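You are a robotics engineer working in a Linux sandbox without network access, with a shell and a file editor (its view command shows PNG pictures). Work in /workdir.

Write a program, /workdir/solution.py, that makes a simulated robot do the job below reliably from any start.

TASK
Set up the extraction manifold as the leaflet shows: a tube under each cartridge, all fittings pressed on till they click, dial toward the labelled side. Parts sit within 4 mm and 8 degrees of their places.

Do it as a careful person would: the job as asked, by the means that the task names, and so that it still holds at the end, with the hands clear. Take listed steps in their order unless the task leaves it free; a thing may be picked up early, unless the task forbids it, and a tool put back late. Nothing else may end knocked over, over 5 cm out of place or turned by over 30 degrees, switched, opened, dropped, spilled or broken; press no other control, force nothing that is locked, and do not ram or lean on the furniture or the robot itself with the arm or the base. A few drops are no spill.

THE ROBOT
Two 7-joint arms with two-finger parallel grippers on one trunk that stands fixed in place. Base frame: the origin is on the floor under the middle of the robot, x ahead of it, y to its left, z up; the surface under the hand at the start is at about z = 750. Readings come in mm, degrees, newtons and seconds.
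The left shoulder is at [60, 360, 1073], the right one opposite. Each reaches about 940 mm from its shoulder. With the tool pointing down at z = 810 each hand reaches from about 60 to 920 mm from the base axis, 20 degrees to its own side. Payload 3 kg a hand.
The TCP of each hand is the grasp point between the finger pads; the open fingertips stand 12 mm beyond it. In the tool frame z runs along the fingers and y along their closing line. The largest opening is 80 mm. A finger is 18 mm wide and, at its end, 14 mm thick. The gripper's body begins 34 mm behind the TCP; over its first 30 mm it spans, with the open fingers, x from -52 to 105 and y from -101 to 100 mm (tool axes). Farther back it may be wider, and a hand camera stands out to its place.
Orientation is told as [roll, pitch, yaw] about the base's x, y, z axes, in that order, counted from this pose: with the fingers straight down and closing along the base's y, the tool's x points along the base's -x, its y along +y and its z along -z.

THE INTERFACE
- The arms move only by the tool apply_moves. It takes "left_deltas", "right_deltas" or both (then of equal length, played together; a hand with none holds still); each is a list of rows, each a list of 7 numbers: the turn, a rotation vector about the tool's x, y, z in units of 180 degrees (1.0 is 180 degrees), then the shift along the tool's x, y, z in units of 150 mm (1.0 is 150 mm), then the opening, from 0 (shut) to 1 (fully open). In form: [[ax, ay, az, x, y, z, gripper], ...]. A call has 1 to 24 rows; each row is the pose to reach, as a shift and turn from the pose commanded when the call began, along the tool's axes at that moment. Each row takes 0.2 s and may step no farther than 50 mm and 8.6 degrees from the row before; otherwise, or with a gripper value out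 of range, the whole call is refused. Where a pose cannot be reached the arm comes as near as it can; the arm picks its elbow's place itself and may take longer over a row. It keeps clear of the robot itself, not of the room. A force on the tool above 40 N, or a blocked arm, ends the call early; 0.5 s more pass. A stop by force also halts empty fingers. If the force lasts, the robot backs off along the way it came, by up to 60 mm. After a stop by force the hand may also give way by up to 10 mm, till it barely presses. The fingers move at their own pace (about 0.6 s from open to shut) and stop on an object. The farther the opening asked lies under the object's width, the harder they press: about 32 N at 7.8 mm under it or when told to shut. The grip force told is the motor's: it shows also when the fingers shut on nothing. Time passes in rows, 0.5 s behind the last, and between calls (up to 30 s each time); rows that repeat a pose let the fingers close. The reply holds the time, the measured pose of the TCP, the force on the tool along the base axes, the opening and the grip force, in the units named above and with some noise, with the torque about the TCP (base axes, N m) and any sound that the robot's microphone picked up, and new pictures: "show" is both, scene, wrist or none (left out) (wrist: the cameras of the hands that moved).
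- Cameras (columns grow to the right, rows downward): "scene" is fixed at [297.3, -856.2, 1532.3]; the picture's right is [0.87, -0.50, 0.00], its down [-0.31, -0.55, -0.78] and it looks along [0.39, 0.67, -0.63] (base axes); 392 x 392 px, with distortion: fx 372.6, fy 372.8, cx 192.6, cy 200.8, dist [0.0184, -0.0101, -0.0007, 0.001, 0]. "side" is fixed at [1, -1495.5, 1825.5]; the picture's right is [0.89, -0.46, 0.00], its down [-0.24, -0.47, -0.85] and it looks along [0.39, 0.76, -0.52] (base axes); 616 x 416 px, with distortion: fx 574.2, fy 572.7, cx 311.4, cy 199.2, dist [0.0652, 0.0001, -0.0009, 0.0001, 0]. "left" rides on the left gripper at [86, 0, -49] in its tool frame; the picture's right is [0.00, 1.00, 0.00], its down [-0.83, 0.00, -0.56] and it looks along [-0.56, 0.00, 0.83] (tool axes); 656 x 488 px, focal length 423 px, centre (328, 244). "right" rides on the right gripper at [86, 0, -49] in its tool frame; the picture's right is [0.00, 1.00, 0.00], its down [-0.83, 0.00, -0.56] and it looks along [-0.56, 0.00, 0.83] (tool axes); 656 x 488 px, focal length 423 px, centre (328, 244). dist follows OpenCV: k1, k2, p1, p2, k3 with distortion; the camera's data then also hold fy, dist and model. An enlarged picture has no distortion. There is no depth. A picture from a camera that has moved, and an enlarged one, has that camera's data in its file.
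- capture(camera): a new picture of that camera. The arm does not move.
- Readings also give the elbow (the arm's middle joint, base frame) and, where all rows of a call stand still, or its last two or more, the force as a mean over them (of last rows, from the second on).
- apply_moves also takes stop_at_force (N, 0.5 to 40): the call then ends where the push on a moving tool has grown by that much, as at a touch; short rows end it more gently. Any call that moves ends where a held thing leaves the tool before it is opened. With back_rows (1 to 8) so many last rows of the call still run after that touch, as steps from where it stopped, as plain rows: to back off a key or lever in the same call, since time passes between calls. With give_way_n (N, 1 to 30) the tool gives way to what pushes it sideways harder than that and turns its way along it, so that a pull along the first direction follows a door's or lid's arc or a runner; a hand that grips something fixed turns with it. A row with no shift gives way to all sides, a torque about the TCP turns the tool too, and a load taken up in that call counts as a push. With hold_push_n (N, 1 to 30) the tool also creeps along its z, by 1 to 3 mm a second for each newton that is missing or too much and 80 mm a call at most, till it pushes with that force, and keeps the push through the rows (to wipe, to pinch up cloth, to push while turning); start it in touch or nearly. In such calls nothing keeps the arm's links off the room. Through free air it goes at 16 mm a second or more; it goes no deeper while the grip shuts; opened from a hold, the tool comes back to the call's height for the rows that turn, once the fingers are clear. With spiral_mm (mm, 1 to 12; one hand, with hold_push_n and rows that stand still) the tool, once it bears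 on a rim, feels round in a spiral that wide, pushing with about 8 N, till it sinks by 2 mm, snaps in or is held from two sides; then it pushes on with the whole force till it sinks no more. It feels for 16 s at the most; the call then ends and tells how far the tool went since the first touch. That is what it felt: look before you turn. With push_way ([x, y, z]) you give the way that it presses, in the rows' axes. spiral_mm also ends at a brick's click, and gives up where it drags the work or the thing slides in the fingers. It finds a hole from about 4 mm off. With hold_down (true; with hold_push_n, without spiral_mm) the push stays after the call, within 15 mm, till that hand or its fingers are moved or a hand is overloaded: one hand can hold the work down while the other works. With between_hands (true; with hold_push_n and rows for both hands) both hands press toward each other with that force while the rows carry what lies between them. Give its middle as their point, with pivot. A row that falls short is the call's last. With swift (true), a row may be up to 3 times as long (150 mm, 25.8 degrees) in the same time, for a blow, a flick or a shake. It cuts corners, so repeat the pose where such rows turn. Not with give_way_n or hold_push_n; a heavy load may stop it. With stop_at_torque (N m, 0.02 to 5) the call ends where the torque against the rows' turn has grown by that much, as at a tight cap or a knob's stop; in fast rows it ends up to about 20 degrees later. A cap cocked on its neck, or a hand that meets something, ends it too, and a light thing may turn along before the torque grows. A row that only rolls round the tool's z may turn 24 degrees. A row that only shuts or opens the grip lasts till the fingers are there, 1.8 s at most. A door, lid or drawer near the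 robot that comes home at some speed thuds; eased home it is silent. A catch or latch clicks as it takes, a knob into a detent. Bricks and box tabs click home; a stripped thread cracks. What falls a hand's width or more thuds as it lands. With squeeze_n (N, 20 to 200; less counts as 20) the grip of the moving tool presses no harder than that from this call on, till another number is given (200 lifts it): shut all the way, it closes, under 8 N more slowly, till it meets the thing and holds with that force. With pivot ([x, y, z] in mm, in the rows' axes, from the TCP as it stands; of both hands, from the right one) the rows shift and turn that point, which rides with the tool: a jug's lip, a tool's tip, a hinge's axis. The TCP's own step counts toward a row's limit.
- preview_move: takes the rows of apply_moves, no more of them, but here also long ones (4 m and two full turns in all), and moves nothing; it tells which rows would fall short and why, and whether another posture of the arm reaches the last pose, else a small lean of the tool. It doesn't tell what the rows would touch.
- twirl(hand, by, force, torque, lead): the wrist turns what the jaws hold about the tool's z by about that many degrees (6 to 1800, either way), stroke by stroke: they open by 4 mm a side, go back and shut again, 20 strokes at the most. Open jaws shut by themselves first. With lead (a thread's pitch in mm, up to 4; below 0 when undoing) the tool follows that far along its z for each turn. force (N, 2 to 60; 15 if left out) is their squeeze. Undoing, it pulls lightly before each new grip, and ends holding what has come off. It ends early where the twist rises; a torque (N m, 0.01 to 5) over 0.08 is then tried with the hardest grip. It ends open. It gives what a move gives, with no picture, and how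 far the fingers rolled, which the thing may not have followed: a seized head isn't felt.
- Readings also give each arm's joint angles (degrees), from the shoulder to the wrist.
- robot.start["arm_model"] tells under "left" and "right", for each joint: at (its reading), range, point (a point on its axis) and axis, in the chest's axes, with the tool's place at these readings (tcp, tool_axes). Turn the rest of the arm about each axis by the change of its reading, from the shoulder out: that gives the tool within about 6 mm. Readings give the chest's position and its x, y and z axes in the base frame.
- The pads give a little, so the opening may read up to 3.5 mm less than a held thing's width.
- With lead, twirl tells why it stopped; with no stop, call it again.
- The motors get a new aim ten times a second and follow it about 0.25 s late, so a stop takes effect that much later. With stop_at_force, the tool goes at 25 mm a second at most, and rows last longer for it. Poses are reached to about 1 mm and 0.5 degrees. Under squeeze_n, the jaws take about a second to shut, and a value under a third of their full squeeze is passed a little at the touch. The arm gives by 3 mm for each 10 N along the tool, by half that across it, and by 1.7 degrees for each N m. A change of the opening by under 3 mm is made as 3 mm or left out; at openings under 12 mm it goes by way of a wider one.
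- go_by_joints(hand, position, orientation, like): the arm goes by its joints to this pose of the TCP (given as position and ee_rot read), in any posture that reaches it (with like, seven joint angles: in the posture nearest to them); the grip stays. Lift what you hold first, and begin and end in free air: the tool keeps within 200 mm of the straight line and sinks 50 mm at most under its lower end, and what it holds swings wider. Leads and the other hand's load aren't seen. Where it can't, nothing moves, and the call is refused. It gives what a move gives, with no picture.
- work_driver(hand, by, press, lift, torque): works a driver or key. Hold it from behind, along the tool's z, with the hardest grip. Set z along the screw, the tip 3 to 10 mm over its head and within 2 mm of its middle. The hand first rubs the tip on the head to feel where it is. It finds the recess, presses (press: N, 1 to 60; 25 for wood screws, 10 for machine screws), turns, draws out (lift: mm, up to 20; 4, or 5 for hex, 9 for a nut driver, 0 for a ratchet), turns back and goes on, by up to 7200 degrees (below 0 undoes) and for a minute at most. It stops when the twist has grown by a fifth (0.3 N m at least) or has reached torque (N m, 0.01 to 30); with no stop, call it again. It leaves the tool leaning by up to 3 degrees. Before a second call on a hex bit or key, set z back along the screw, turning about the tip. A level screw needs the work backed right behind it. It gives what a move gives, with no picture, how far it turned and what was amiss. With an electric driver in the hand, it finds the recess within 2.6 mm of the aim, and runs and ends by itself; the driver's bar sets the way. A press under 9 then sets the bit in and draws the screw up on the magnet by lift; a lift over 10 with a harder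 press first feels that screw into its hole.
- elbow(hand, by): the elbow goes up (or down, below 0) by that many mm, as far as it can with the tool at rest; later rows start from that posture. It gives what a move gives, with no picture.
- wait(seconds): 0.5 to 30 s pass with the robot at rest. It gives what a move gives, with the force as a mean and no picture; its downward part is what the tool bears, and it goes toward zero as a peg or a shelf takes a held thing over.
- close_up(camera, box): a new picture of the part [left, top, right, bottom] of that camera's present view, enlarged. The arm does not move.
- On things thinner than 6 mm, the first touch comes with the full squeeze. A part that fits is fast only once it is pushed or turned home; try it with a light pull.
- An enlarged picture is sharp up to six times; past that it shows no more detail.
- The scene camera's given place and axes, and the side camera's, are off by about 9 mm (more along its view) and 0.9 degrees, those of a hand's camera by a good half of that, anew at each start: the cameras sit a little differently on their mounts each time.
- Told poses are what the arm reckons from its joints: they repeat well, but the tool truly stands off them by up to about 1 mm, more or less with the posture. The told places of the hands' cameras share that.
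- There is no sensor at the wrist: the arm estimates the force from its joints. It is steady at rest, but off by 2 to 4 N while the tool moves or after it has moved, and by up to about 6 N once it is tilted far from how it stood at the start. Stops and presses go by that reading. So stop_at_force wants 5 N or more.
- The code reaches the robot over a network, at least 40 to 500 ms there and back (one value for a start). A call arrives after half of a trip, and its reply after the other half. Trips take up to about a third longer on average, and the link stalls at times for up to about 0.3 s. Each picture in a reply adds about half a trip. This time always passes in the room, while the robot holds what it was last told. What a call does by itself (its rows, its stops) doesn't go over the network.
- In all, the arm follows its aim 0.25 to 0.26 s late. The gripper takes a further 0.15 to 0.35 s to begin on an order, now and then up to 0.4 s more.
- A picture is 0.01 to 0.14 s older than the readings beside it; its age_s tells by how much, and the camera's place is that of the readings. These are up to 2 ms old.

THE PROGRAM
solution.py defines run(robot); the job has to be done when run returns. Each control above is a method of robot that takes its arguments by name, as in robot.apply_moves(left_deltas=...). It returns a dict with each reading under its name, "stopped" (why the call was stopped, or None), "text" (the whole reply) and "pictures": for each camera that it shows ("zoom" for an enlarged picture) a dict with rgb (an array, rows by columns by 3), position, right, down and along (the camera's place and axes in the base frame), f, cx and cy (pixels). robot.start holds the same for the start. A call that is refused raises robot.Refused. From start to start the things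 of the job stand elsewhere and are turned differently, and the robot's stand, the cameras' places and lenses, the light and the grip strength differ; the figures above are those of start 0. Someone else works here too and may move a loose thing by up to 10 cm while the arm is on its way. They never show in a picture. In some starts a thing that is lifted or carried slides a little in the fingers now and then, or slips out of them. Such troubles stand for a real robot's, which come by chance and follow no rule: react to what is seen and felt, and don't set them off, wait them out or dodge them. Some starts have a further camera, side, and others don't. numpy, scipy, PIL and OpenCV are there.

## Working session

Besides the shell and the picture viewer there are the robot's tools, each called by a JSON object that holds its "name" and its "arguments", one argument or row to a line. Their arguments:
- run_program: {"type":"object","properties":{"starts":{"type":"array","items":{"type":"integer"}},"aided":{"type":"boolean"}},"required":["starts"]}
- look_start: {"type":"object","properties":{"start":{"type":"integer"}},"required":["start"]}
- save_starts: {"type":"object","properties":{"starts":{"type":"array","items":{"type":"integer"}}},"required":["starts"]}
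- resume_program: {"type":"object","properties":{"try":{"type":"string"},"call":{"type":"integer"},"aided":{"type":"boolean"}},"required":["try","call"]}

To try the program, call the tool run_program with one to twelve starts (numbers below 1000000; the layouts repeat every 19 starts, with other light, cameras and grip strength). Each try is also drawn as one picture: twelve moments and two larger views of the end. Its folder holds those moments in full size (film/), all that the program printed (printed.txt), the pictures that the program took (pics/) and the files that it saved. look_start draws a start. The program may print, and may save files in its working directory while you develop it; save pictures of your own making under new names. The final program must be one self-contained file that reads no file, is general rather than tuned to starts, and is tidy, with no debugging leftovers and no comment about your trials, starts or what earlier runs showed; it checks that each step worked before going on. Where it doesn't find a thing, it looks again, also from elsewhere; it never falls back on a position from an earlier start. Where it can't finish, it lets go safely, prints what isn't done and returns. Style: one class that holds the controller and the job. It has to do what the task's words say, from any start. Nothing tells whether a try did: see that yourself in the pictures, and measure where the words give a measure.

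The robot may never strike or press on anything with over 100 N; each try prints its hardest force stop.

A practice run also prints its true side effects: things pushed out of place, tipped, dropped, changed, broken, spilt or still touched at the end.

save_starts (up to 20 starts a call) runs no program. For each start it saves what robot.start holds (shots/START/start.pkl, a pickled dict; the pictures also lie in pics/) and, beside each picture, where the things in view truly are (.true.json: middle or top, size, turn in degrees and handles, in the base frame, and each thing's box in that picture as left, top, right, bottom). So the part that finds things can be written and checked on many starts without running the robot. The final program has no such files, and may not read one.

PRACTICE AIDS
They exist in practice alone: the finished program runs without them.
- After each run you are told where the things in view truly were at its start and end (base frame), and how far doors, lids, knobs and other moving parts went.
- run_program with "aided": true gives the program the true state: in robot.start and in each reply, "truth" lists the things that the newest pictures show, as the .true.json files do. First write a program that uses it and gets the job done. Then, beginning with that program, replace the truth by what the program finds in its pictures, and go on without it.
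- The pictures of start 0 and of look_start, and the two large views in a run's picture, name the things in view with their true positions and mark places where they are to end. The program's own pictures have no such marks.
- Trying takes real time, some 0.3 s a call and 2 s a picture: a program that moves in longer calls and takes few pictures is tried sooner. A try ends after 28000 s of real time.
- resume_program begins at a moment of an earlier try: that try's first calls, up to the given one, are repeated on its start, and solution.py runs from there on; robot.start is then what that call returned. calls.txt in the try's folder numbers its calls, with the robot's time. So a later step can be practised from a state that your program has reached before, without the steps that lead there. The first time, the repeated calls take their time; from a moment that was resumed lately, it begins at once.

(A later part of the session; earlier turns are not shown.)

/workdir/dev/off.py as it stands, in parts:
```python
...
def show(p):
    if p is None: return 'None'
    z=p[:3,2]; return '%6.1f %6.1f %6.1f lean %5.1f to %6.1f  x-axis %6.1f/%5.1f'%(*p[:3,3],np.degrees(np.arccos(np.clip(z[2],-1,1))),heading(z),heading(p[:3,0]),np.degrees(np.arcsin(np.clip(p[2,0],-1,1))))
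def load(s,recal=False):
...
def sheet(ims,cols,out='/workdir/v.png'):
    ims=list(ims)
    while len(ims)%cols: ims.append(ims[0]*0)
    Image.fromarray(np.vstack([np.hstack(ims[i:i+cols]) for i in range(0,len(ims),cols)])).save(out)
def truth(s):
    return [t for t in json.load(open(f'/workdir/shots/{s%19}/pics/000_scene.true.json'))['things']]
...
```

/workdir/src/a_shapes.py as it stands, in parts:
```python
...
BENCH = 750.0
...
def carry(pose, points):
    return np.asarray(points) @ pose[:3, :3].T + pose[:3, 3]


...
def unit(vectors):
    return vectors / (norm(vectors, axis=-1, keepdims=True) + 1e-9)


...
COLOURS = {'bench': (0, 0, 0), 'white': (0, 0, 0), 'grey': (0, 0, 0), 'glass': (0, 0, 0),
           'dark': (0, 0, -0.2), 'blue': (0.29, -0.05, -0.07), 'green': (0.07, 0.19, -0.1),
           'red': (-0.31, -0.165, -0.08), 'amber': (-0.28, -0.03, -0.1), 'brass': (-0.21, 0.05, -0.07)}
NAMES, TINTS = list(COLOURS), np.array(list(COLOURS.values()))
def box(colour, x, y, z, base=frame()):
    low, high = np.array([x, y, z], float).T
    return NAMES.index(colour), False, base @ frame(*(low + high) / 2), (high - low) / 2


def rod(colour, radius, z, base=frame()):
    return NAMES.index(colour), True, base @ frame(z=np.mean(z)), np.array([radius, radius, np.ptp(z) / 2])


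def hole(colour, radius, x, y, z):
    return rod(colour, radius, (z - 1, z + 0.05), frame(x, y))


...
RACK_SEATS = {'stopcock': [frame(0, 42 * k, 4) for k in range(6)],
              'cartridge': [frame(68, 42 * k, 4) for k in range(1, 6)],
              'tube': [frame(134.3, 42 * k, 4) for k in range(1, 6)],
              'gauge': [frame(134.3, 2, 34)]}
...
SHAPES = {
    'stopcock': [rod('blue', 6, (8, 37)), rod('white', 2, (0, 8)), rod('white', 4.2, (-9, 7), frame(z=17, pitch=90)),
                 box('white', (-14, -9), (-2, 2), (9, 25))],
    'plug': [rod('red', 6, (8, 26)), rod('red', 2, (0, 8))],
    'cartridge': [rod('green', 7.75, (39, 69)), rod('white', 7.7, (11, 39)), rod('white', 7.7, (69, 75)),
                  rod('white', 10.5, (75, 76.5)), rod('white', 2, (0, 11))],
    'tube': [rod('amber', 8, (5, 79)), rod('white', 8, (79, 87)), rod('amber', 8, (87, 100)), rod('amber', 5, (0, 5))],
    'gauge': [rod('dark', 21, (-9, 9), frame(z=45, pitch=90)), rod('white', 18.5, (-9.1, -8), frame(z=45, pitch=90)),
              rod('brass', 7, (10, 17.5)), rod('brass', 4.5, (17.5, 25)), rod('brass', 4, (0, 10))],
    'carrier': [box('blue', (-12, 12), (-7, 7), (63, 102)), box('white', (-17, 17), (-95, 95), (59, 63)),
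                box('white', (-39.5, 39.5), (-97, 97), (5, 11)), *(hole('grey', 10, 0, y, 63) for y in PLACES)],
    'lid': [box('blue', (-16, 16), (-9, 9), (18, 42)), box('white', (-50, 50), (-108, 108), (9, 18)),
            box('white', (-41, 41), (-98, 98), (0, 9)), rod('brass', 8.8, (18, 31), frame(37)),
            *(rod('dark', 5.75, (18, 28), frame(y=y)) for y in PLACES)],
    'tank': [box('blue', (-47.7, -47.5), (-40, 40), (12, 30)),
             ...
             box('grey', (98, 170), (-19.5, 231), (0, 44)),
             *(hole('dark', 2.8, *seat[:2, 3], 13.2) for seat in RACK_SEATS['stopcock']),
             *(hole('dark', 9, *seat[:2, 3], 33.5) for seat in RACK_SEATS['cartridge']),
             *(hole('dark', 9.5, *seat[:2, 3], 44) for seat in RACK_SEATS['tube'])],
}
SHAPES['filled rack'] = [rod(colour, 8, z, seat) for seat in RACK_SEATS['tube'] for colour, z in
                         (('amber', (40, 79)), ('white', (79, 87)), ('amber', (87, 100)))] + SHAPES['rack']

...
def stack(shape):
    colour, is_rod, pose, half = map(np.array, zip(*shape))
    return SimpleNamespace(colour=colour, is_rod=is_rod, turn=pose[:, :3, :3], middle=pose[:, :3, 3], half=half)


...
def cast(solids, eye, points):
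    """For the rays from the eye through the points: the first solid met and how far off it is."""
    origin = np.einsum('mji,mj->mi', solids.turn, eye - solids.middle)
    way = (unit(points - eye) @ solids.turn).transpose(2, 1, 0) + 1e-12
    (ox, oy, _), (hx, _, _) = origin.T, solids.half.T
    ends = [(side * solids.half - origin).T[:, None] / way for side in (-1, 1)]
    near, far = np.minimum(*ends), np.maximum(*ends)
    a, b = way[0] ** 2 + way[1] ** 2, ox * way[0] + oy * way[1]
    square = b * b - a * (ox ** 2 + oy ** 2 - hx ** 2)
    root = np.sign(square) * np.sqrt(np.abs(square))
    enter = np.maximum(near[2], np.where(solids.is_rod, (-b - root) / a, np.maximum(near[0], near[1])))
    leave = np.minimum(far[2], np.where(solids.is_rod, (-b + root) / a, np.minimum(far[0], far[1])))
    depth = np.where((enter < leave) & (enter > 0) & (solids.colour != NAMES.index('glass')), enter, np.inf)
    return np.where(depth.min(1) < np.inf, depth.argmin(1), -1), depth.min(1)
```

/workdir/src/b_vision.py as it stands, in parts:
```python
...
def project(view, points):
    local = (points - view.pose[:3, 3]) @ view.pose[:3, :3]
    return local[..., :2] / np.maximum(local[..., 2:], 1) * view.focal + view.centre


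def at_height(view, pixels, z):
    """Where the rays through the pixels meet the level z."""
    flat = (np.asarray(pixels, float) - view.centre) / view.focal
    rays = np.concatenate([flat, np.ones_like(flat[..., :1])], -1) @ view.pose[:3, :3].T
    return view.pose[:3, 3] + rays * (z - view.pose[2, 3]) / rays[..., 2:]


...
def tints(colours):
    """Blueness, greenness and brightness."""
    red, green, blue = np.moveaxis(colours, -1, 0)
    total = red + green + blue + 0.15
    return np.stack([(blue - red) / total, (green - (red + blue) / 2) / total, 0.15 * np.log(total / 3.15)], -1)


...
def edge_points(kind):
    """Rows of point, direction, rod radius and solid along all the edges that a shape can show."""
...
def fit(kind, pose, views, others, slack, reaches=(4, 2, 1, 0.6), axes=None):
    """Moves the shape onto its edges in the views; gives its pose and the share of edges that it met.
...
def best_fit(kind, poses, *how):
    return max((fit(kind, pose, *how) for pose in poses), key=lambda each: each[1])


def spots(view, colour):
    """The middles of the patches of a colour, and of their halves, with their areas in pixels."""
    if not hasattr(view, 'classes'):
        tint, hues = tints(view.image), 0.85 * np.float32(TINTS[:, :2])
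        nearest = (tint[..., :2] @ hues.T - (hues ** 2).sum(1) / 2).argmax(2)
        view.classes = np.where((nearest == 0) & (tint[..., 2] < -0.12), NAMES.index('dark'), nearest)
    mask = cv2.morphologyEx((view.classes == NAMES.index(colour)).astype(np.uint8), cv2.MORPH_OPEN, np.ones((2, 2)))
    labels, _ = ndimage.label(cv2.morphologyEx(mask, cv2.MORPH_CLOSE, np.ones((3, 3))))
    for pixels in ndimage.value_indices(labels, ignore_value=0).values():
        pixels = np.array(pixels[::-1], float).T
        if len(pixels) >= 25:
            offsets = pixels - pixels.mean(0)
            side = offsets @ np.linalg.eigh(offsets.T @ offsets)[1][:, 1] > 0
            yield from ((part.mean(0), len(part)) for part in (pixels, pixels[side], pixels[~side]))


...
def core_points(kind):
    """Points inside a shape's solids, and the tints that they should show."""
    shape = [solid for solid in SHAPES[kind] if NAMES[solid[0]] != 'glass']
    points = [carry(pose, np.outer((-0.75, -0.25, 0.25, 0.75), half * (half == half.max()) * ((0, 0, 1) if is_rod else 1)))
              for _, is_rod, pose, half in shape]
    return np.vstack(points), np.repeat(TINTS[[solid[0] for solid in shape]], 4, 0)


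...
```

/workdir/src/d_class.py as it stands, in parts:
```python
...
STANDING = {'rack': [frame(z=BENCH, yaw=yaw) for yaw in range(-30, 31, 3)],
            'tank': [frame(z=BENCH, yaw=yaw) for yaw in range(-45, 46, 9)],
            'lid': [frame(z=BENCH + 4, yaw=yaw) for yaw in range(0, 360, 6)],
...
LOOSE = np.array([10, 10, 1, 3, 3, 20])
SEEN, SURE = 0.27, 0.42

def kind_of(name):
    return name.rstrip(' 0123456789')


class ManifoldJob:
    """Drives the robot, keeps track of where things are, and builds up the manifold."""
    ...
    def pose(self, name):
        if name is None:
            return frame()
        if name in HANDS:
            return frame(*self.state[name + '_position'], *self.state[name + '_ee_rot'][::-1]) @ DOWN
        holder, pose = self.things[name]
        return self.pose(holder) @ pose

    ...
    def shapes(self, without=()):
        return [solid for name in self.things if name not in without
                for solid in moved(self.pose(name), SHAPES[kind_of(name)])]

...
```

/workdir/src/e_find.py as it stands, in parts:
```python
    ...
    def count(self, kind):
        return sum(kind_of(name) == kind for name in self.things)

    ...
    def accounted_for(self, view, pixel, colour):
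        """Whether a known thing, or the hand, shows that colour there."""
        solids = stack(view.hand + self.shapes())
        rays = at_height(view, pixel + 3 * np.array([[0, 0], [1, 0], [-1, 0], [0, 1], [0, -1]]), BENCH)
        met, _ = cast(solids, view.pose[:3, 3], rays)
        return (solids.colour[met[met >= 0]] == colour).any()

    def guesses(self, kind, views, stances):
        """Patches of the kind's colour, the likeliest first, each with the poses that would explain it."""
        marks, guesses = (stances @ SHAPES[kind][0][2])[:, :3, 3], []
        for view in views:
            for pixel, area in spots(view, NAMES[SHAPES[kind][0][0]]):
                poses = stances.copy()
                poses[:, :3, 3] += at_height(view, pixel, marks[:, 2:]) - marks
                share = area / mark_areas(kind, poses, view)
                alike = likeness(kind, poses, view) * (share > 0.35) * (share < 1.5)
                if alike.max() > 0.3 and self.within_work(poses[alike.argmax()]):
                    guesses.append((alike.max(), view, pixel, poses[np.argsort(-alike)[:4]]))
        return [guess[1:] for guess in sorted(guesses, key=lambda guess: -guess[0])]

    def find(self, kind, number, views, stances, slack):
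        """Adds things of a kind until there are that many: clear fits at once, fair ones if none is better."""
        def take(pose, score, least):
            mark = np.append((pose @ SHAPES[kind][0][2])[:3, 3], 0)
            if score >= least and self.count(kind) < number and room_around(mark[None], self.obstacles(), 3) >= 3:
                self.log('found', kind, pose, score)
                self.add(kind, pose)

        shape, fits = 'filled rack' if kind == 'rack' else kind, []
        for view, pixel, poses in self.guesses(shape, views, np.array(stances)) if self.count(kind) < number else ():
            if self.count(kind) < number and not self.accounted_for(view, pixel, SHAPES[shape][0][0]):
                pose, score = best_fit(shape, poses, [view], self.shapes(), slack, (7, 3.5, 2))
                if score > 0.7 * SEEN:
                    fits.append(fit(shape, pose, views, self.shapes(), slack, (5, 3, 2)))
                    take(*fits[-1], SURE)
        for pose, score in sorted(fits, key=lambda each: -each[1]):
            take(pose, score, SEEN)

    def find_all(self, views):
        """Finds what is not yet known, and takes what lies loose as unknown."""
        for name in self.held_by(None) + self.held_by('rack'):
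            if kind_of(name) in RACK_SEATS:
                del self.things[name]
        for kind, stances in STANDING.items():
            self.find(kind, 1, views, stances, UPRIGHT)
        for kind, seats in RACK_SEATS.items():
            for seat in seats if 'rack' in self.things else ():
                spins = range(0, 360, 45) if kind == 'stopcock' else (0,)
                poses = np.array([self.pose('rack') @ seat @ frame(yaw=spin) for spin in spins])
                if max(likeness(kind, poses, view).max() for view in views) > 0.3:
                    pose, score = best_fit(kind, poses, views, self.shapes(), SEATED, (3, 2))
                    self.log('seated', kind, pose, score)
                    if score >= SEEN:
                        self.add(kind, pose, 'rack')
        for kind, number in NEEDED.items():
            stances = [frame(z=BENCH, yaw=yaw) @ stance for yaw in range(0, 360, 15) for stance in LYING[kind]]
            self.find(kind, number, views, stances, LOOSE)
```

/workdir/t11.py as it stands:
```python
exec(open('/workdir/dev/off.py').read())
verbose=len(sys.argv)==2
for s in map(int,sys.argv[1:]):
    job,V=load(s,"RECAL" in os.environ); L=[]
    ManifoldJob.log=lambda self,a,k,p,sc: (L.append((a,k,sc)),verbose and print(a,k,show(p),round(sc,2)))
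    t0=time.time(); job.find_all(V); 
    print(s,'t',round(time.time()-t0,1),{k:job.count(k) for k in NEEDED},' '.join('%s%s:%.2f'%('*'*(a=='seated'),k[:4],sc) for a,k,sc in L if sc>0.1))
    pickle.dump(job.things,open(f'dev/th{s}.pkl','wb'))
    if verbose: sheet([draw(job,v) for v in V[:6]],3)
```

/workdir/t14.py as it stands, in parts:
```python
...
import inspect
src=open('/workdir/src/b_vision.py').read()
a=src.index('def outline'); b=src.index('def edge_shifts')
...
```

```bash
cd /workdir && python3 - <<'EOF'
p='src/a_shapes.py'; s=open(p).read()
for a,b in [("rod('blue', 6, (8, 37)), rod('white', 2, (0, 8))","rod('blue', 5.8, (8, 37)), rod('white', 1.9, (0, 8))"),
("rod('green', 7.75, (39, 69)), rod('white', 7.7, (11, 39)), rod('white', 7.7, (69, 75))","rod('green', 7.5, (39, 69)), rod('white', 7.5, (11, 39)), rod('white', 7.5, (69, 75))"),
("rod('white', 2, (0, 11))","rod('white', 1.9, (0, 11))"),
("rod('amber', 8, (5, 79)), rod('white', 8, (79, 87)), rod('amber', 8, (87, 100))","rod('amber', 7.5, (5, 81)), rod('white', 7.7, (81, 89)), rod('amber', 7.5, (89, 99.5))"),
("box('blue', (-12, 12), (-7, 7), (63, 102))","box('blue', (-11, 11), (-6, 6), (63, 101.2))"),
("hole('grey', 10, 0, y, 63)","hole('grey', 9.3, 0, y, 63)"),
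("box('blue', (-16, 16), (-9, 9), (18, 42))","box('blue', (-15, 15), (-8, 8), (18, 41.4))"),
("rod('brass', 8.8, (18, 31)","rod('brass', 8.5, (18, 31)"),
("rod('dark', 5.75, (18, 28)","rod('dark', 5.6, (18, 27.5)"),
("hole('dark', 2.8,","hole('dark', 2.5,"),("hole('dark', 9, *","hole('dark', 8.3, *"),("hole('dark', 9.5,","hole('dark', 8.8,"),
("""[rod(colour, 8, z, seat) for seat in RACK_SEATS['tube'] for colour, z in
                         (('amber', (40, 79)), ('white', (79, 87)), ('amber', (87, 100)))]""","""[rod(colour, 7.5, z, seat) for seat in RACK_SEATS['tube'] for colour, z in
                         (('amber', (40, 81)), ('white', (81, 89)), ('amber', (89, 99.5)))]"""),
]:
    assert a in s,a
    s=s.replace(a,b)
open(p,'w').write(s)
EOF
(python3 t14.py lid carrier > o1.txt &  python3 t14.py tube cartridge stopcock > o2.txt; wait); cat o1.txt o2.txt | cut -c1-120; (python3 t11.py 0 1 2 3 4 5 > o1.txt &  python3 t11.py 6 7 8 9 10 11 > o2.txt; wait); cat o1.txt o2.txt | sed "s/{.*}//"
```

```text
== lid 9
  blue   [0.0, 0.0, 29.7] [15.0, 8.0, 11.7] x0+0.0 x1-0.2 y0+0.0 y1+0.1 z0+0.9 z1-0.3
  white  [0.0, 0.0, 13.5] [50.0, 108.0, 4.5] x0+0.2 x1+0.0 y0+0.3 y1-0.3 z0+0.7 z1-0.4
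  white  [0.0, 0.0, 4.5] [41.0, 98.0, 4.5] z0+0.1
  brass  [37.0, 0.0, 24.5] [8.5, 8.5, 6.5] r-0.0 cx-0.1 cy+0.0 z0+0.2 z1-0.2
  dark   [0.0, 81.0, 22.8] [5.6, 5.6, 4.8] r+0.0 cx+0.0 cy-0.1 z0+0.4 z1-0.4
  dark   [0.0, 53.0, 22.8] [5.6, 5.6, 4.8] r+0.0 cx+0.0 cy-0.0 z0+0.4 z1-0.4
  dark   [0.0, 25.0, 22.8] [5.6, 5.6, 4.8] r+0.1 cx-0.0 cy-0.0 z0+0.4 z1-0.3
  dark   [0.0, -25.0, 22.8] [5.6, 5.6, 4.8] r+0.0 cx-0.1 cy+0.0 z0+0.4 z1-0.2
  dark   [0.0, -53.0, 22.8] [5.6, 5.6, 4.8] r+0.0 cx-0.1 cy+0.0 z0+0.5 z1-0.3
  dark   [0.0, -81.0, 22.8] [5.6, 5.6, 4.8] r-0.1 cx-0.0 cy-0.0 z0+0.4 z1-0.4
== carrier 8
  blue   [0.0, 0.0, 82.1] [11.0, 6.0, 19.1] x0-0.0 x1+0.1 y0-0.1 y1-0.1 z0+0.9 z1+0.0
  white  [0.0, 0.0, 61.0] [17.0, 95.0, 2.0] x0+0.3 x1+0.1 y0+0.1 y1-0.0 z0+0.2 z1+0.2
  white  [0.0, 0.0, 8.0] [39.5, 97.0, 3.0] x0+0.2 x1+0.1 y0+0.0 y1-0.3 z0+0.6 z1+0.3
  grey   [0.0, 81.0, 62.5] [9.3, 9.3, 0.5] r-0.2 cx-0.1 cy+0.1 z0+0.0 z1-0.6
  grey   [0.0, 53.0, 62.5] [9.3, 9.3, 0.5] r-0.1 cx-0.2 cy+0.1 z0+0.1 z1-0.5
  grey   [0.0, 25.0, 62.5] [9.3, 9.3, 0.5] r-0.0 cx-0.2 cy+0.2 z0+0.2 z1-0.2
  grey   [0.0, -25.0, 62.5] [9.3, 9.3, 0.5] r+0.0 cx-0.1 cy-0.3 z0+0.0 z1-0.3
  grey   [0.0, -53.0, 62.5] [9.3, 9.3, 0.5] r-0.2 cx-0.1 cy+0.2 z0+0.0 z1-0.3
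  grey   [0.0, -81.0, 62.5] [9.3, 9.3, 0.5] r-0.3 cx-0.1 cy+0.2 z0+0.0 z1-0.4
== tube 24
  amber  [0.0, 0.0, 43.0] [7.5, 7.5, 38.0] r-0.2 cx-0.0 cy+0.0 z1-0.4
  white  [0.0, 0.0, 85.0] [7.7, 7.7, 4.0] r+0.0 cx-0.0 cy-0.0 z0+0.0 z1+0.5
  amber  [0.0, 0.0, 94.2] [7.5, 7.5, 5.2] r-0.0 cx+0.1 cy+0.0 z0+0.2 z1-0.1
  amber  [0.0, 0.0, 2.5] [5.0, 5.0, 2.5] 
== cartridge 24
  green  [0.0, 0.0, 54.0] [7.5, 7.5, 15.0] r-0.1 cx-0.1 cy+0.0 z0+0.1 z1-0.4
  white  [0.0, 0.0, 25.0] [7.5, 7.5, 14.0] r-0.1 cx-0.1 cy-0.0 z0-0.3 z1+0.1
  white  [0.0, 0.0, 72.0] [7.5, 7.5, 3.0] r+0.0 cx+0.0 cy-0.0 z0-0.4
  white  [0.0, 0.0, 75.8] [10.5, 10.5, 0.8] r+0.0 cx+0.2 cy-0.1 z0+0.5 z1-0.2
  white  [0.0, 0.0, 5.5] [1.9, 1.9, 5.5] r-0.6 cx-0.2 cy+0.0 z0+0.0
== stopcock 24
  blue   [0.0, 0.0, 22.5] [5.8, 5.8, 14.5] r-0.1 cx+0.1 cy-0.0 z0+0.2 z1-0.4
  white  [0.0, 0.0, 4.0] [1.9, 1.9, 4.0] r-0.3 cx+0.2 cy-0.2 z0+0.1 z1+0.1
  white  [-1.0, 0.0, 17.0] [4.2, 4.2, 8.0] r-0.1 cx+0.0 cy+0.2 z0+0.0 z1-0.6
  white  [-11.5, 0.0, 17.0] [2.5, 2.0, 8.0] x0+0.5 x1-0.1 y0-0.2 y1-0.2 z0+0.2 z1-0.3
0 t 6.4  rack:0.53 tank:0.47 lid:0.60 carr:0.46 *cart:0.66 *cart:0.68 *tube:0.74 *tube:0.75 *tube:0.71 *tube:0.74 *gaug:0.19 cart:0.57 cart:0.67 stop:0.70 stop:0.62 stop:0.54 stop:0.57 stop:0.54 plug:0.57 gaug:0.27
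1 t 5.2  rack:0.62 tank:0.61 lid:0.72 carr:0.53 *cart:0.57 *cart:0.63 *cart:0.67 *tube:0.63 *tube:0.76 *tube:0.78 *tube:0.79 *tube:0.81 *gaug:0.50 cart:0.67 cart:0.71 stop:0.61 stop:0.62 stop:0.57 stop:0.61 stop:0.53 plug:0.67
2 t 6.8  rack:0.49 tank:0.45 lid:0.79 carr:0.64 *cart:0.60 *cart:0.68 *tube:0.71 *tube:0.74 *gaug:0.17 cart:0.53 cart:0.61 stop:0.61 stop:0.66 stop:0.49 stop:0.60 plug:0.51
3 t 4.8  rack:0.52 tank:0.35 lid:0.68 carr:0.58 *cart:0.57 *cart:0.56 *cart:0.58 *tube:0.58 *tube:0.62 *tube:0.64 *tube:0.62 *gaug:0.46 cart:0.61 cart:0.62 stop:0.55 stop:0.51 stop:0.45 stop:0.46 stop:0.53 plug:0.52
4 t 11.7  rack:0.43 tank:0.52 lid:0.78 carr:0.64 *cart:0.46 *cart:0.58 *tube:0.59 *tube:0.61 *tube:0.61 *gaug:0.13 cart:0.57 stop:0.66 stop:0.56 stop:0.63 stop:0.51 stop:0.45 plug:0.45
5 t 6.6  rack:0.46 lid:0.77 carr:0.62 *cart:0.65 *cart:0.67 *cart:0.63 *tube:0.65 *tube:0.71 *tube:0.71 cart:0.70 cart:0.72 stop:0.75 stop:0.68 stop:0.70 stop:0.67 stop:0.72 plug:0.69
6 t 5.1  rack:0.56 lid:0.78 carr:0.63 *cart:0.61 *cart:0.60 *cart:0.66 *tube:0.66 *tube:0.68 *tube:0.69 *tube:0.70 *tube:0.71 *gaug:0.55 cart:0.74 cart:0.60 stop:0.67 stop:0.68 stop:0.65 stop:0.68 stop:0.61 plug:0.55
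7 t 4.6  rack:0.58 tank:0.52 lid:0.76 carr:0.57 *cart:0.63 *cart:0.63 *cart:0.62 *tube:0.54 *tube:0.68 *tube:0.69 *tube:0.68 *tube:0.68 *gaug:0.46 cart:0.57 cart:0.63 stop:0.61 stop:0.56 stop:0.64 stop:0.59 stop:0.59 plug:0.46
8 t 6.2  rack:0.55 tank:0.64 lid:0.73 carr:0.53 *cart:0.48 *cart:0.51 *cart:0.51 *tube:0.56 *tube:0.57 *tube:0.61 *tube:0.61 *tube:0.56 *gaug:0.45 cart:0.57 cart:0.56 stop:0.57 stop:0.58 stop:0.52 stop:0.55 stop:0.47 plug:0.66
9 t 5.6  rack:0.60 lid:0.70 carr:0.64 *cart:0.63 *cart:0.67 *cart:0.69 *tube:0.63 *tube:0.67 *tube:0.70 *tube:0.74 *tube:0.77 *gaug:0.53 cart:0.66 cart:0.68 stop:0.58 stop:0.55 stop:0.61 stop:0.64 stop:0.63 plug:0.62
10 t 6.1  rack:0.57 tank:0.57 lid:0.78 carr:0.64 *cart:0.59 *cart:0.53 *cart:0.60 *tube:0.63 *tube:0.62 *tube:0.68 *tube:0.68 *tube:0.68 *gaug:0.53 cart:0.66 cart:0.54 stop:0.58 stop:0.63 stop:0.62 stop:0.60 stop:0.56 plug:0.62
11 t 7.0  tank:0.53 lid:0.71 carr:0.60 cart:0.66 cart:0.65 stop:0.63 stop:0.60 stop:0.54 stop:0.71 stop:0.51 plug:0.63
```

```bash
cd /workdir && cat > t15.py <<'EOF'
exec(open('/workdir/dev/off.py').read())
ims=[]
pal=np.array([(200,200,200),(0,0,0),(0,0,0),(0,0,0),(40,40,40),(0,0,255),(0,200,0),(255,0,0),(255,140,0),(220,220,0)],np.uint8)
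for s,i in ((11,0),(5,0),(5,1),(6,1),(9,1),(4,0)):
    job,V=load(s); v=V[i]; list(spots(v,'blue'))
    ims+= [v.rgb[::-1,::-1][:330],pal[v.classes][::-1,::-1][:330]]
sheet([cv2.resize(i,None,fx=.75,fy=.75,interpolation=cv2.INTER_AREA) for i in ims],4)
EOF
python3 t15.py
```

```text
(no output)
```

View /workdir/v.png

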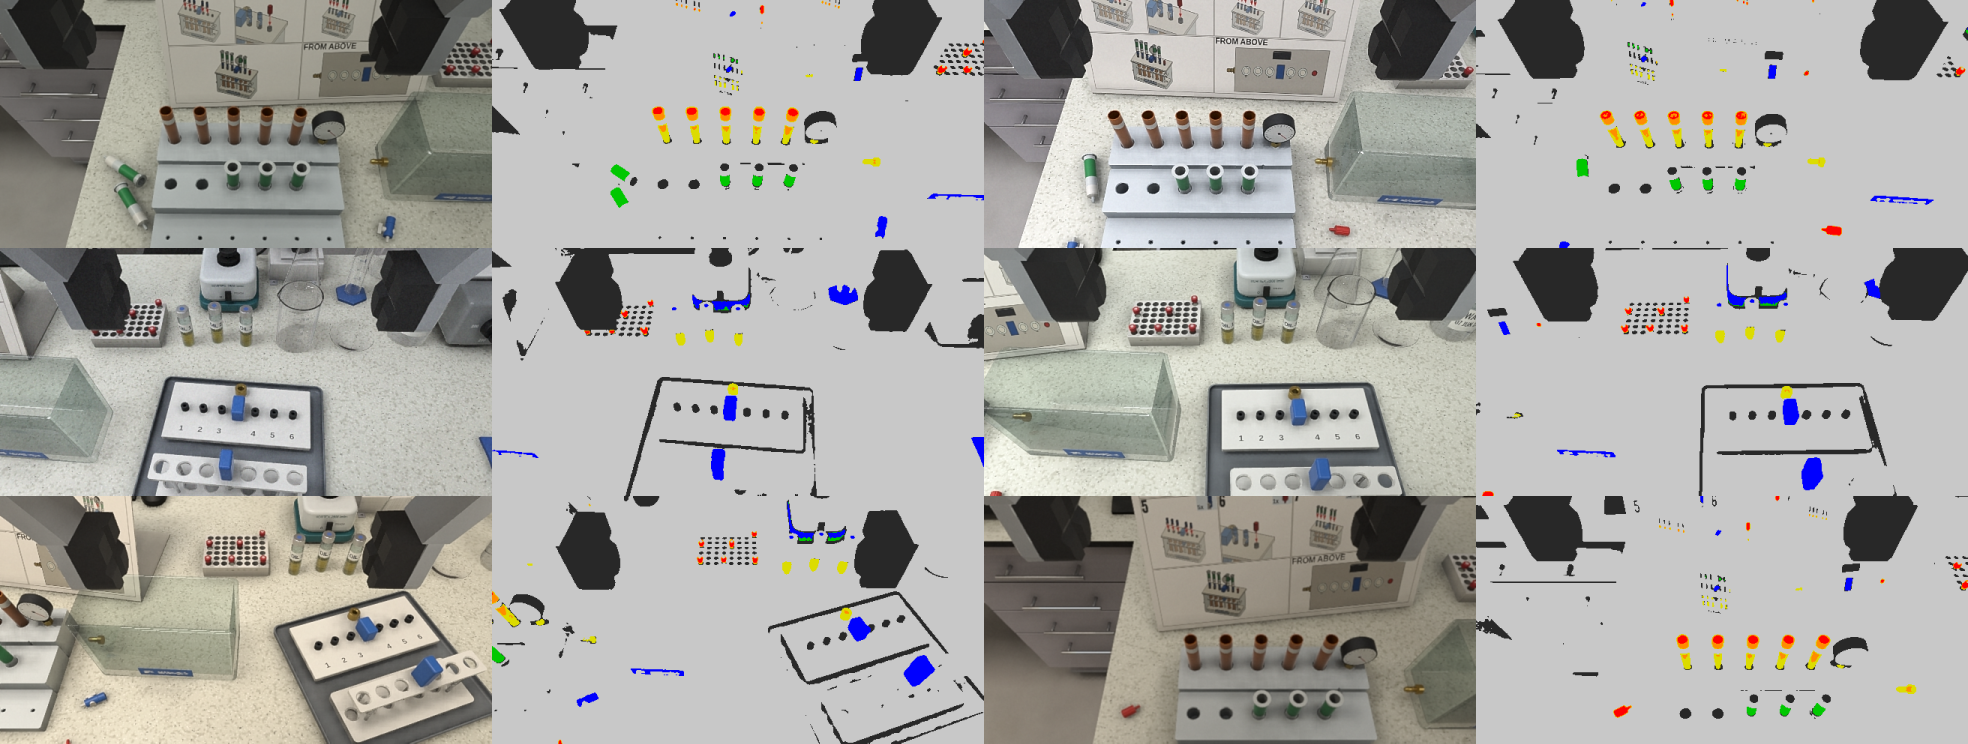

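```bash
cd /workdir && python3 - <<'EOF'
p='src/b_vision.py'; s=open(p).read()
a=s.index("    if not hasattr(view, 'classes'):"); b=s.index("    labels, _ = ndimage.label")
s=s[:a]+'''    tint, wanted = tints(view.image), np.float32(TINTS[NAMES.index(colour)])
    if colour == 'dark':
        mask = tint[..., 2] < 0.6 * wanted[2]
    else:
        along, across = np.moveaxis(tint[..., :2] @ np.array([wanted[:2], [-wanted[1], wanted[0]]]).T, -1, 0)
        mask = (along > 0.42 * wanted[:2] @ wanted[:2]) & (np.abs(across) < 0.45 * along)
    mask = cv2.morphologyEx(mask.astype(np.uint8), cv2.MORPH_OPEN, np.ones((2, 2)))
'''+s[b:]
s=s.replace("""    points = [carry(pose, np.outer((-0.75, -0.25, 0.25, 0.75), half * (half == half.max()) * ((0, 0, 1) if is_rod else 1)))
""","""    points = [carry(pose, np.outer((-0.75, -0.25, 0.25, 0.75), half * ((0, 0, 1) if is_rod else 1)))
""")
open(p,'w').write(s)
p='src/d_class.py'; s=open(p).read()
s=s.replace("range(-45, 46, 9)","range(-45, 46, 3)").replace("SEEN, SURE = 0.27, 0.42","SEEN, SURE = 0.3, 0.55")
open(p,'w').write(s)
p='src/e_find.py'; s=open(p).read()
s=s.replace("(share > 0.35)","(share > 0.25)").replace("alike.max() > 0.3 and","alike.max() > 0.25 and")
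open(p,'w').write(s)
EOF
(python3 t11.py 0 1 2 3 4 5 > o1.txt &  python3 t11.py 6 7 8 9 10 11 > o2.txt; wait); cat o1.txt o2.txt | sed "s/{.*}//"
```

```text
0 t 13.9  rack:0.63 tank:0.49 lid:0.60 carr:0.47 *cart:0.68 *cart:0.68 *cart:0.68 *tube:0.66 *tube:0.74 *tube:0.76 *tube:0.72 *tube:0.76 *gaug:0.46 cart:0.58 cart:0.68 stop:0.69 stop:0.63 stop:0.68 stop:0.55 stop:0.54 plug:0.57
1 t 11.2  rack:0.62 tank:0.62 lid:0.71 carr:0.54 *cart:0.57 *cart:0.64 *cart:0.67 *tube:0.63 *tube:0.76 *tube:0.78 *tube:0.79 *tube:0.81 *gaug:0.51 cart:0.68 cart:0.72 stop:0.61 stop:0.57 stop:0.62 stop:0.60 stop:0.58 plug:0.64
2 t 12.4  rack:0.58 tank:0.45 lid:0.79 carr:0.64 *cart:0.60 *cart:0.64 *cart:0.67 *tube:0.63 *gaug:0.47 cart:0.60 cart:0.54 stop:0.65 stop:0.61 stop:0.66 stop:0.60 stop:0.52 plug:0.65
3 t 27.5  rack:0.53 tank:0.36 lid:0.68 carr:0.58 *cart:0.58 *cart:0.56 *cart:0.56 *gaug:0.45 cart:0.61 cart:0.62 stop:0.57 stop:0.59 stop:0.52 stop:0.49 stop:0.47 plug:0.54
4 t 28.9  rack:0.52 tank:0.53 lid:0.78 carr:0.38 *cart:0.51 *cart:0.49 *cart:0.59 *gaug:0.46 cart:0.68 cart:0.60 stop:0.55 stop:0.69 stop:0.62 stop:0.65 stop:0.57 plug:0.60
5 t 7.2  rack:0.59 tank:0.42 lid:0.77 carr:0.63 *cart:0.66 *cart:0.67 *cart:0.63 *tube:0.65 *tube:0.71 *gaug:0.58 cart:0.72 cart:0.78 stop:0.74 stop:0.68 stop:0.64 stop:0.71 stop:0.68 plug:0.68
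6 t 12.1  rack:0.56 tank:0.52 lid:0.78 carr:0.63 *cart:0.61 *cart:0.60 *cart:0.67 *tube:0.66 *gaug:0.55 cart:0.74 cart:0.73 stop:0.66 stop:0.68 stop:0.65 stop:0.67 stop:0.60 plug:0.73
7 t 8.6  rack:0.57 tank:0.53 lid:0.76 carr:0.58 *cart:0.63 *cart:0.63 *cart:0.61 *tube:0.53 *tube:0.68 *tube:0.67 *gaug:0.46 cart:0.57 cart:0.63 stop:0.61 stop:0.57 stop:0.64 stop:0.60 stop:0.59 plug:0.55
8 t 20.3  rack:0.55 tank:0.64 lid:0.73 carr:0.54 *cart:0.48 *cart:0.52 *cart:0.51 *tube:0.57 *tube:0.57 *tube:0.61 *tube:0.62 *tube:0.57 *gaug:0.46 cart:0.57 cart:0.56 stop:0.57 stop:0.60 stop:0.56 stop:0.54 stop:0.51 plug:0.68
9 t 8.4  rack:0.60 tank:0.54 lid:0.70 carr:0.64 *cart:0.63 *cart:0.67 *cart:0.68 *tube:0.63 *tube:0.67 *tube:0.69 *tube:0.75 *tube:0.76 *gaug:0.54 cart:0.66 cart:0.68 stop:0.58 stop:0.64 stop:0.61 stop:0.55 stop:0.63 plug:0.62
10 t 8.0  rack:0.57 tank:0.56 lid:0.78 carr:0.64 *cart:0.58 *cart:0.53 *cart:0.59 *tube:0.63 *tube:0.62 *tube:0.68 *tube:0.69 *gaug:0.53 cart:0.66 cart:0.57 stop:0.58 stop:0.62 stop:0.61 stop:0.63 stop:0.56 plug:0.64
11 t 11.2  rack:0.56 tank:0.52 lid:0.71 carr:0.60 *cart:0.63 *cart:0.65 *cart:0.67 *gaug:0.54 cart:0.65 cart:0.66 stop:0.63 stop:0.60 stop:0.59 stop:0.70 stop:0.56 plug:0.64
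```

```bash
cd /workdir && sed -i 's/for view in views) > 0.3:/for view in views) > 0.15:/' src/e_find.py && cat > t16.py <<'EOF'
exec(open('/workdir/dev/off.py').read())
R={}
for s in (0,1,7,8,9,10):
    job,V=load(s); job.things=pickle.load(open(f'dev/th{s}.pkl','rb'))
    for v in V:
        sol=stack(v.hand+job.shapes()); px=np.mgrid[3:656:3,3:488:3].reshape(2,-1).T.astype(float)
        T=tints(v.image)
        for n in job.things:
            if kind_of(n)=='rack': continue
            u=project(v,carry(job.pose(n),edge_points(kind_of(n))[:,:3])); m=((px>u.min(0))&(px<u.max(0))).all(1)
            if not m.any() or m.sum()>6000: continue
            q=px[m]; hit,_=cast(sol,v.pose[:3,3],at_height(v,q,BENCH)); t=T[q[:,1].astype(int),q[:,0].astype(int)]
            for c in set(sol.colour[hit[hit>=len(v.hand)]]):
                R.setdefault((NAMES[c],kind_of(n)),[]).append(t[(hit>=len(v.hand))&(sol.colour[hit]==c)])
for k,x in sorted(R.items()):
    x=np.vstack(x)
    if len(x)>300: print(k,len(x),np.percentile(x,[15,50,85],axis=0).T.round(2).tolist())
EOF
python3 t16.py; python3 t11.py 4 | grep -v seated
```

```text
('amber', 'gauge') 390 [[-0.28, -0.17, -0.12], [-0.03, -0.03, -0.02], [-0.19, -0.15, -0.11]]
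('amber', 'tube') 12340 [[-0.27, -0.18, -0.09], [-0.03, -0.02, -0.02], [-0.17, -0.12, -0.09]]
('blue', 'carrier') 2761 [[0.18, 0.28, 0.32], [-0.06, -0.05, -0.04], [-0.12, -0.1, -0.07]]
('blue', 'lid') 3097 [[0.18, 0.29, 0.33], [-0.06, -0.05, -0.04], [-0.12, -0.09, -0.07]]
('blue', 'stopcock') 7550 [[0.15, 0.26, 0.31], [-0.05, -0.04, -0.03], [-0.12, -0.08, -0.06]]
('blue', 'tank') 3156 [[0.07, 0.14, 0.24], [-0.04, -0.03, -0.02], [-0.12, -0.1, -0.05]]
('brass', 'gauge') 369 [[-0.17, -0.12, -0.03], [0.01, 0.03, 0.04], [-0.18, -0.14, -0.11]]
('brass', 'lid') 610 [[-0.22, -0.19, -0.11], [0.02, 0.03, 0.04], [-0.14, -0.11, -0.08]]
('brass', 'tank') 1031 [[-0.2, -0.11, -0.05], [0.02, 0.03, 0.04], [-0.12, -0.09, -0.05]]
('dark', 'carrier') 483 [[0.0, 0.01, 0.03], [-0.01, -0.01, -0.0], [-0.23, -0.19, -0.13]]
('dark', 'cartridge') 376 [[0.02, 0.03, 0.03], [-0.0, 0.0, 0.01], [-0.13, -0.1, -0.07]]
('dark', 'gauge') 2196 [[-0.01, 0.01, 0.02], [-0.01, -0.0, 0.01], [-0.21, -0.17, -0.08]]
('dark', 'lid') 1795 [[-0.0, 0.01, 0.03], [-0.01, -0.01, -0.0], [-0.24, -0.2, -0.13]]
('dark', 'tube') 1339 [[-0.07, -0.01, 0.02], [-0.01, -0.01, -0.0], [-0.2, -0.14, -0.08]]
('green', 'cartridge') 8983 [[0.04, 0.06, 0.08], [0.09, 0.16, 0.2], [-0.16, -0.13, -0.08]]
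('green', 'tube') 690 [[0.05, 0.07, 0.08], [0.08, 0.16, 0.18], [-0.16, -0.16, -0.13]]
('grey', 'carrier') 3525 [[-0.0, 0.0, 0.01], [-0.01, -0.01, -0.0], [-0.08, -0.03, 0.0]]
('grey', 'cartridge') 17549 [[0.03, 0.03, 0.03], [-0.01, -0.0, 0.0], [-0.05, -0.01, 0.01]]
('grey', 'gauge') 1603 [[0.01, 0.03, 0.03], [-0.01, -0.0, 0.0], [-0.11, -0.04, -0.01]]
('grey', 'lid') 879 [[-0.0, 0.0, 0.0], [-0.01, -0.01, -0.0], [-0.04, -0.0, 0.01]]
('grey', 'tube') 24436 [[0.02, 0.03, 0.03], [-0.01, -0.0, 0.0], [-0.03, -0.0, 0.01]]
('red', 'plug') 1240 [[-0.37, -0.32, -0.17], [-0.17, -0.15, -0.07], [-0.12, -0.09, -0.07]]
('white', 'carrier') 44308 [[-0.0, 0.0, 0.01], [-0.01, -0.01, -0.0], [-0.05, 0.0, 0.02]]
('white', 'cartridge') 12778 [[-0.0, 0.02, 0.03], [-0.0, 0.0, 0.01], [-0.11, -0.01, 0.02]]
('white', 'gauge') 1746 [[-0.0, 0.01, 0.01], [-0.01, 0.0, 0.0], [-0.04, -0.03, -0.01]]
('white', 'lid') 35267 [[0.0, 0.0, 0.01], [-0.01, -0.01, -0.0], [-0.03, 0.01, 0.02]]
('white', 'stopcock') 3992 [[-0.0, 0.01, 0.04], [-0.01, -0.0, 0.0], [-0.06, -0.01, 0.01]]
('white', 'tube') 2959 [[-0.03, 0.0, 0.02], [-0.01, -0.0, 0.0], [-0.07, -0.03, 0.0]]
found rack  461.8  -16.2  749.9 lean   0.0 to  150.7  x-axis    0.1/  0.0 0.52
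found tank  566.7 -215.2  749.9 lean   0.0 to   11.9  x-axis    0.2/ -0.0 0.53
found lid  582.0 -531.8  754.0 lean   0.0 to  -50.2  x-axis   -3.2/ -0.0 0.78
found carrier  467.2 -525.4  754.1 lean   0.0 to  -63.5  x-axis   -8.0/ -0.0 0.38
found cartridge  408.5  217.4  757.3 lean  87.7 to   27.1  x-axis   26.1/-87.7 0.68
found cartridge  402.5   96.5  758.7 lean  88.9 to -149.6  x-axis -168.0/-88.8 0.6
found stopcock  479.7 -109.9  756.6 lean  91.8 to   74.7  x-axis  -14.8/ 17.1 0.55
found stopcock  389.8  158.3  756.8 lean  92.6 to -134.6  x-axis  136.2/ 17.7 0.69
found stopcock  377.2   41.6  756.9 lean  92.9 to  -76.9  x-axis -166.0/ 16.9 0.62
found stopcock  409.6 -315.5  757.3 lean  93.4 to  102.7  x-axis   13.7/ 17.1 0.65
found stopcock  409.1  -56.3  755.6 lean  89.3 to  -71.2  x-axis -161.4/ 16.8 0.57
found plug  551.2  272.3  756.2 lean  92.0 to  119.6  x-axis  -67.0/-88.0 0.6
4 t 33.7 {'tube': 5, 'cartridge': 5, 'stopcock': 5, 'plug': 1, 'gauge': 1} rack:0.52 tank:0.53 lid:0.78 carr:0.38 *cart:0.51 *cart:0.49 *cart:0.59 *tube:0.58 *tube:0.63 *tube:0.62 *tube:0.64 *tube:0.64 *gaug:0.49 cart:0.68 cart:0.60 stop:0.55 stop:0.69 stop:0.62 stop:0.65 stop:0.57 plug:0.60
```

```bash
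cd /workdir && sed -i "s/'amber': (-0.28, -0.03, -0.1), 'brass': (-0.21, 0.05, -0.07)/'amber': (-0.22, -0.025, -0.11), 'brass': (-0.18, 0.035, -0.1)/; s/'green': (0.07, 0.19, -0.1)/'green': (0.06, 0.17, -0.12)/; s/'blue': (0.29, -0.05, -0.07)/'blue': (0.27, -0.05, -0.09)/" src/a_shapes.py && grep -n "^ *4 \|^4:" truth_all.txt | head -3; cat > t17.py <<'EOF'
exec(open('/workdir/dev/off.py').read())
import cProfile,pstats
job,V=load(4); ManifoldJob.log=lambda *a:None
pr=cProfile.Profile(); pr.enable(); job.find_all(V); pr.disable()
pstats.Stats(pr).sort_stats('cumtime').print_stats(22)
print(truth(4)[1]); print(show(job.pose('carrier')))
EOF
python3 t17.py | cut -c1-130 | tail -32
```

```text
         2668272 function calls (2665595 primitive calls) in 45.057 seconds

   Ordered by: cumulative time
   List reduced from 222 to 22 due to restriction <22>

   ncalls  tottime  percall  cumtime  percall filename:lineno(function)
        1    0.002    0.002   45.057   45.057 <string>:801(find_all)
      566    0.748    0.001   43.596    0.077 <string>:385(fit)
        9    0.007    0.001   43.026    4.781 <string>:783(find)
     4078    1.440    0.000   30.839    0.008 <string>:339(outline)
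    12234    1.786    0.000   26.035    0.002 <string>:350(<genexpr>)
  230/154    0.002    0.000   24.711    0.160 {built-in method builtins.max}
      131    0.000    0.000   24.684    0.188 <string>:416(best_fit)
      646    0.008    0.000   24.681    0.038 <string>:417(<genexpr>)
     8296   23.077    0.003   24.281    0.003 <string>:192(cast)
     3025    2.838    0.001   10.227    0.003 <string>:357(edge_shifts)
   101189    3.093    0.000    3.093    0.000 {method 'reduce' of 'numpy.ufunc' objects}
     8854    1.857    0.000    1.857    0.000 <string>:210(project)
        7    0.032    0.005    1.304    0.186 <string>:770(guesses)
     5053    0.020    0.000    1.301    0.000 {method 'mean' of 'numpy.ndarray' objects}
    27685    0.323    0.000    1.270    0.000 <string>:64(unit)
     4846    0.574    0.000    1.024    0.000 <string>:236(tints)
     4776    0.024    0.000    1.013    0.000 <string>:226(sample)


{'name': 'white tube carrier', 'centre': [467.0, -526.0, 805.0], 'size': [194.0, 79.0, 102.0], 'yaw': -93.0, 'tilt': 0, 'foot_top_
 467.2 -525.4  754.1 lean   0.0 to   61.1  x-axis   -2.2/ -0.0
```

```bash
cd /workdir && python3 - <<'EOF'
p='src/a_shapes.py'; s=open(p).read()
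a=s.index("    origin = np.einsum('mji,mj->mi', solids.turn, eye - solids.middle)")
s=s[:a]+'''    rays, away = unit(points - eye), eye - solids.middle
    close = (away ** 2 - solids.half ** 2).sum(1) < (rays @ away.T) ** 2
    ray, solid = np.nonzero(close & (solids.colour != NAMES.index('glass')))
    origin, half = np.einsum('mji,mj->im', solids.turn, away)[:, solid], solids.half[solid].T
    way = np.einsum('pji,pj->ip', solids.turn[solid], rays[ray]) + 1e-12
    ends = (-half - origin) / way, (half - origin) / way
    near, far = np.minimum(*ends), np.maximum(*ends)
    a, b = (way[:2] ** 2).sum(0), (origin[:2] * way[:2]).sum(0)
    square = b * b - a * ((origin[:2] ** 2).sum(0) - half[0] ** 2)
    root = np.sign(square) * np.sqrt(np.abs(square))
    enter = np.maximum(near[2], np.where(solids.is_rod[solid], (-b - root) / a, near[:2].max(0)))
    leave = np.minimum(far[2], np.where(solids.is_rod[solid], (-b + root) / a, far[:2].min(0)))
    depth = np.full(close.shape, np.inf)
    depth[ray, solid] = np.where((enter < leave) & (enter > 0), enter, np.inf)
    return np.where(depth.min(1) < np.inf, depth.argmin(1), -1), depth.min(1)

'''
open(p,'w').write(s)
p='src/e_find.py'; s=open(p).read()
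a=s.index("        shape, fits ="); b=s.index("        for pose, score in sorted(fits")
s=s[:a]+'''        shape, fits = 'filled rack' if kind == 'rack' else kind, []
        for view, pixel, poses in self.guesses(shape, views, np.array(stances)) if self.count(kind) < number else ():
            if self.count(kind) >= number or len(fits) > 3 + 3 * number:
                break
            if not self.accounted_for(view, pixel, SHAPES[shape][0][0]):
                pose, score = best_fit(shape, poses, [view], self.shapes(), slack, (7, 5, 3, 2))
                if score > 0.8 * SEEN:
                    fits.append(fit(shape, pose, views, self.shapes(), slack, (5, 3, 2)))
                    take(*fits[-1], SURE)
'''+s[b:]
open(p,'w').write(s)
EOF
(python3 t11.py 0 1 2 3 4 5 > o1.txt &  python3 t11.py 6 7 8 9 10 11 > o2.txt; wait); cat o1.txt o2.txt | sed "s/{.*}//"; grep -n "" truth_all.txt | head -5 | cut -c1-300
```

```text
0 t 19.2  rack:0.64 tank:0.49 lid:0.60 carr:0.47 *cart:0.68 *cart:0.69 *cart:0.69 *tube:0.68 *tube:0.74 *tube:0.78 *tube:0.71 *tube:0.76 *gaug:0.47 cart:0.58 cart:0.59 stop:0.62 stop:0.68 stop:0.60 stop:0.56 stop:0.53 plug:0.58
1 t 14.6  rack:0.63 tank:0.64 lid:0.72 carr:0.52 *cart:0.58 *cart:0.64 *cart:0.66 *tube:0.65 *tube:0.76 *tube:0.78 *tube:0.80 *tube:0.81 *gaug:0.51 cart:0.67 cart:0.70 stop:0.61 stop:0.61 stop:0.60 stop:0.63 stop:0.58 plug:0.63
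2 t 12.8  rack:0.60 tank:0.46 lid:0.80 carr:0.64 *cart:0.61 *cart:0.63 *cart:0.69 *tube:0.66 *tube:0.72 *tube:0.77 *tube:0.74 *tube:0.76 *gaug:0.50 cart:0.61 cart:0.55 stop:0.60 stop:0.66 stop:0.66 stop:0.62 stop:0.52 plug:0.66
3 t 17.4  rack:0.54 tank:0.37 lid:0.68 carr:0.59 *cart:0.58 *cart:0.56 *cart:0.56 *tube:0.59 *tube:0.62 *tube:0.63 *tube:0.65 *tube:0.63 *gaug:0.47 cart:0.62 cart:0.62 stop:0.55 stop:0.57 stop:0.52 stop:0.48 stop:0.48 plug:0.54
4 t 14.3  rack:0.54 tank:0.54 lid:0.78 carr:0.64 *cart:0.54 *cart:0.51 *cart:0.60 *tube:0.60 *tube:0.64 *tube:0.62 *tube:0.65 *tube:0.68 *gaug:0.51 cart:0.67 cart:0.60 stop:0.64 stop:0.56 stop:0.64 stop:0.63 stop:0.62 plug:0.58
5 t 10.6  rack:0.61 tank:0.44 lid:0.77 carr:0.63 *cart:0.67 *cart:0.68 *cart:0.65 *tube:0.67 *tube:0.74 *tube:0.76 *tube:0.73 *tube:0.78 *gaug:0.58 cart:0.73 cart:0.78 stop:0.75 stop:0.69 stop:0.69 stop:0.70 stop:0.69 plug:0.67
6 t 11.5  rack:0.58 tank:0.54 lid:0.78 carr:0.64 *cart:0.61 *cart:0.62 *cart:0.67 *tube:0.68 *tube:0.70 *tube:0.70 *tube:0.72 *tube:0.73 *gaug:0.55 cart:0.73 cart:0.64 stop:0.69 stop:0.66 stop:0.61 stop:0.69 stop:0.62 plug:0.72
7 t 10.8  rack:0.59 tank:0.54 lid:0.75 carr:0.58 *cart:0.64 *cart:0.65 *cart:0.62 *tube:0.55 *tube:0.69 *tube:0.71 *tube:0.69 *tube:0.70 *gaug:0.48 cart:0.64 cart:0.69 stop:0.57 stop:0.62 stop:0.61 stop:0.65 stop:0.60 plug:0.56
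8 t 15.4  rack:0.56 tank:0.65 lid:0.74 carr:0.53 *cart:0.50 *cart:0.53 *cart:0.52 *tube:0.56 *tube:0.57 *tube:0.63 *tube:0.60 *tube:0.57 *gaug:0.48 cart:0.58 cart:0.58 stop:0.58 stop:0.61 stop:0.56 stop:0.54 stop:0.52 plug:0.65
9 t 12.0  rack:0.61 tank:0.56 lid:0.70 carr:0.64 *cart:0.64 *cart:0.68 *cart:0.69 *tube:0.65 *tube:0.69 *tube:0.72 *tube:0.75 *tube:0.78 *gaug:0.55 cart:0.69 cart:0.67 stop:0.58 stop:0.66 stop:0.57 stop:0.62 stop:0.64 plug:0.61
10 t 10.1  rack:0.58 tank:0.56 lid:0.77 carr:0.65 *cart:0.60 *cart:0.56 *cart:0.60 *tube:0.66 *tube:0.65 *tube:0.70 *tube:0.72 *tube:0.69 *gaug:0.54 cart:0.66 cart:0.54 stop:0.59 stop:0.59 stop:0.62 stop:0.63 stop:0.57 plug:0.64
11 t 11.2  rack:0.58 tank:0.53 lid:0.71 carr:0.60 *cart:0.66 *cart:0.68 *cart:0.69 *tube:0.66 *tube:0.68 *tube:0.72 *tube:0.72 *tube:0.72 *gaug:0.56 cart:0.67 cart:0.67 stop:0.68 stop:0.72 stop:0.61 stop:0.60 stop:0.56 plug:0.64
1:== 0 [508.2, 195.9, 1070.7] [504.2, -218.0, 1101.7] [-0.0, 0.0, 1072.9] [1.0, -0.0002, 0.0] ['scene', 'right', 'left', 'side']
2:    glass manifold tank [772.0, -186.0, 811.0] [232.0, 96.0, 122.0] -94.0 0 [750.0, 872.0] 
3:    white tube carrier [681.0, -486.0, 805.0] [194.0, 79.0, 102.0] -93.0 0 [754.0, 856.0] 
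4:    white manifold lid [796.0, -493.0, 775.0] [216.0, 101.0, 42.0] -93.0 0 [754.0, 796.0] 
5:    amber test tube [796.0, 194.0, 804.0] [16.0, 16.0, 100.0] -90.0 0 [754.0, 854.0] 
```

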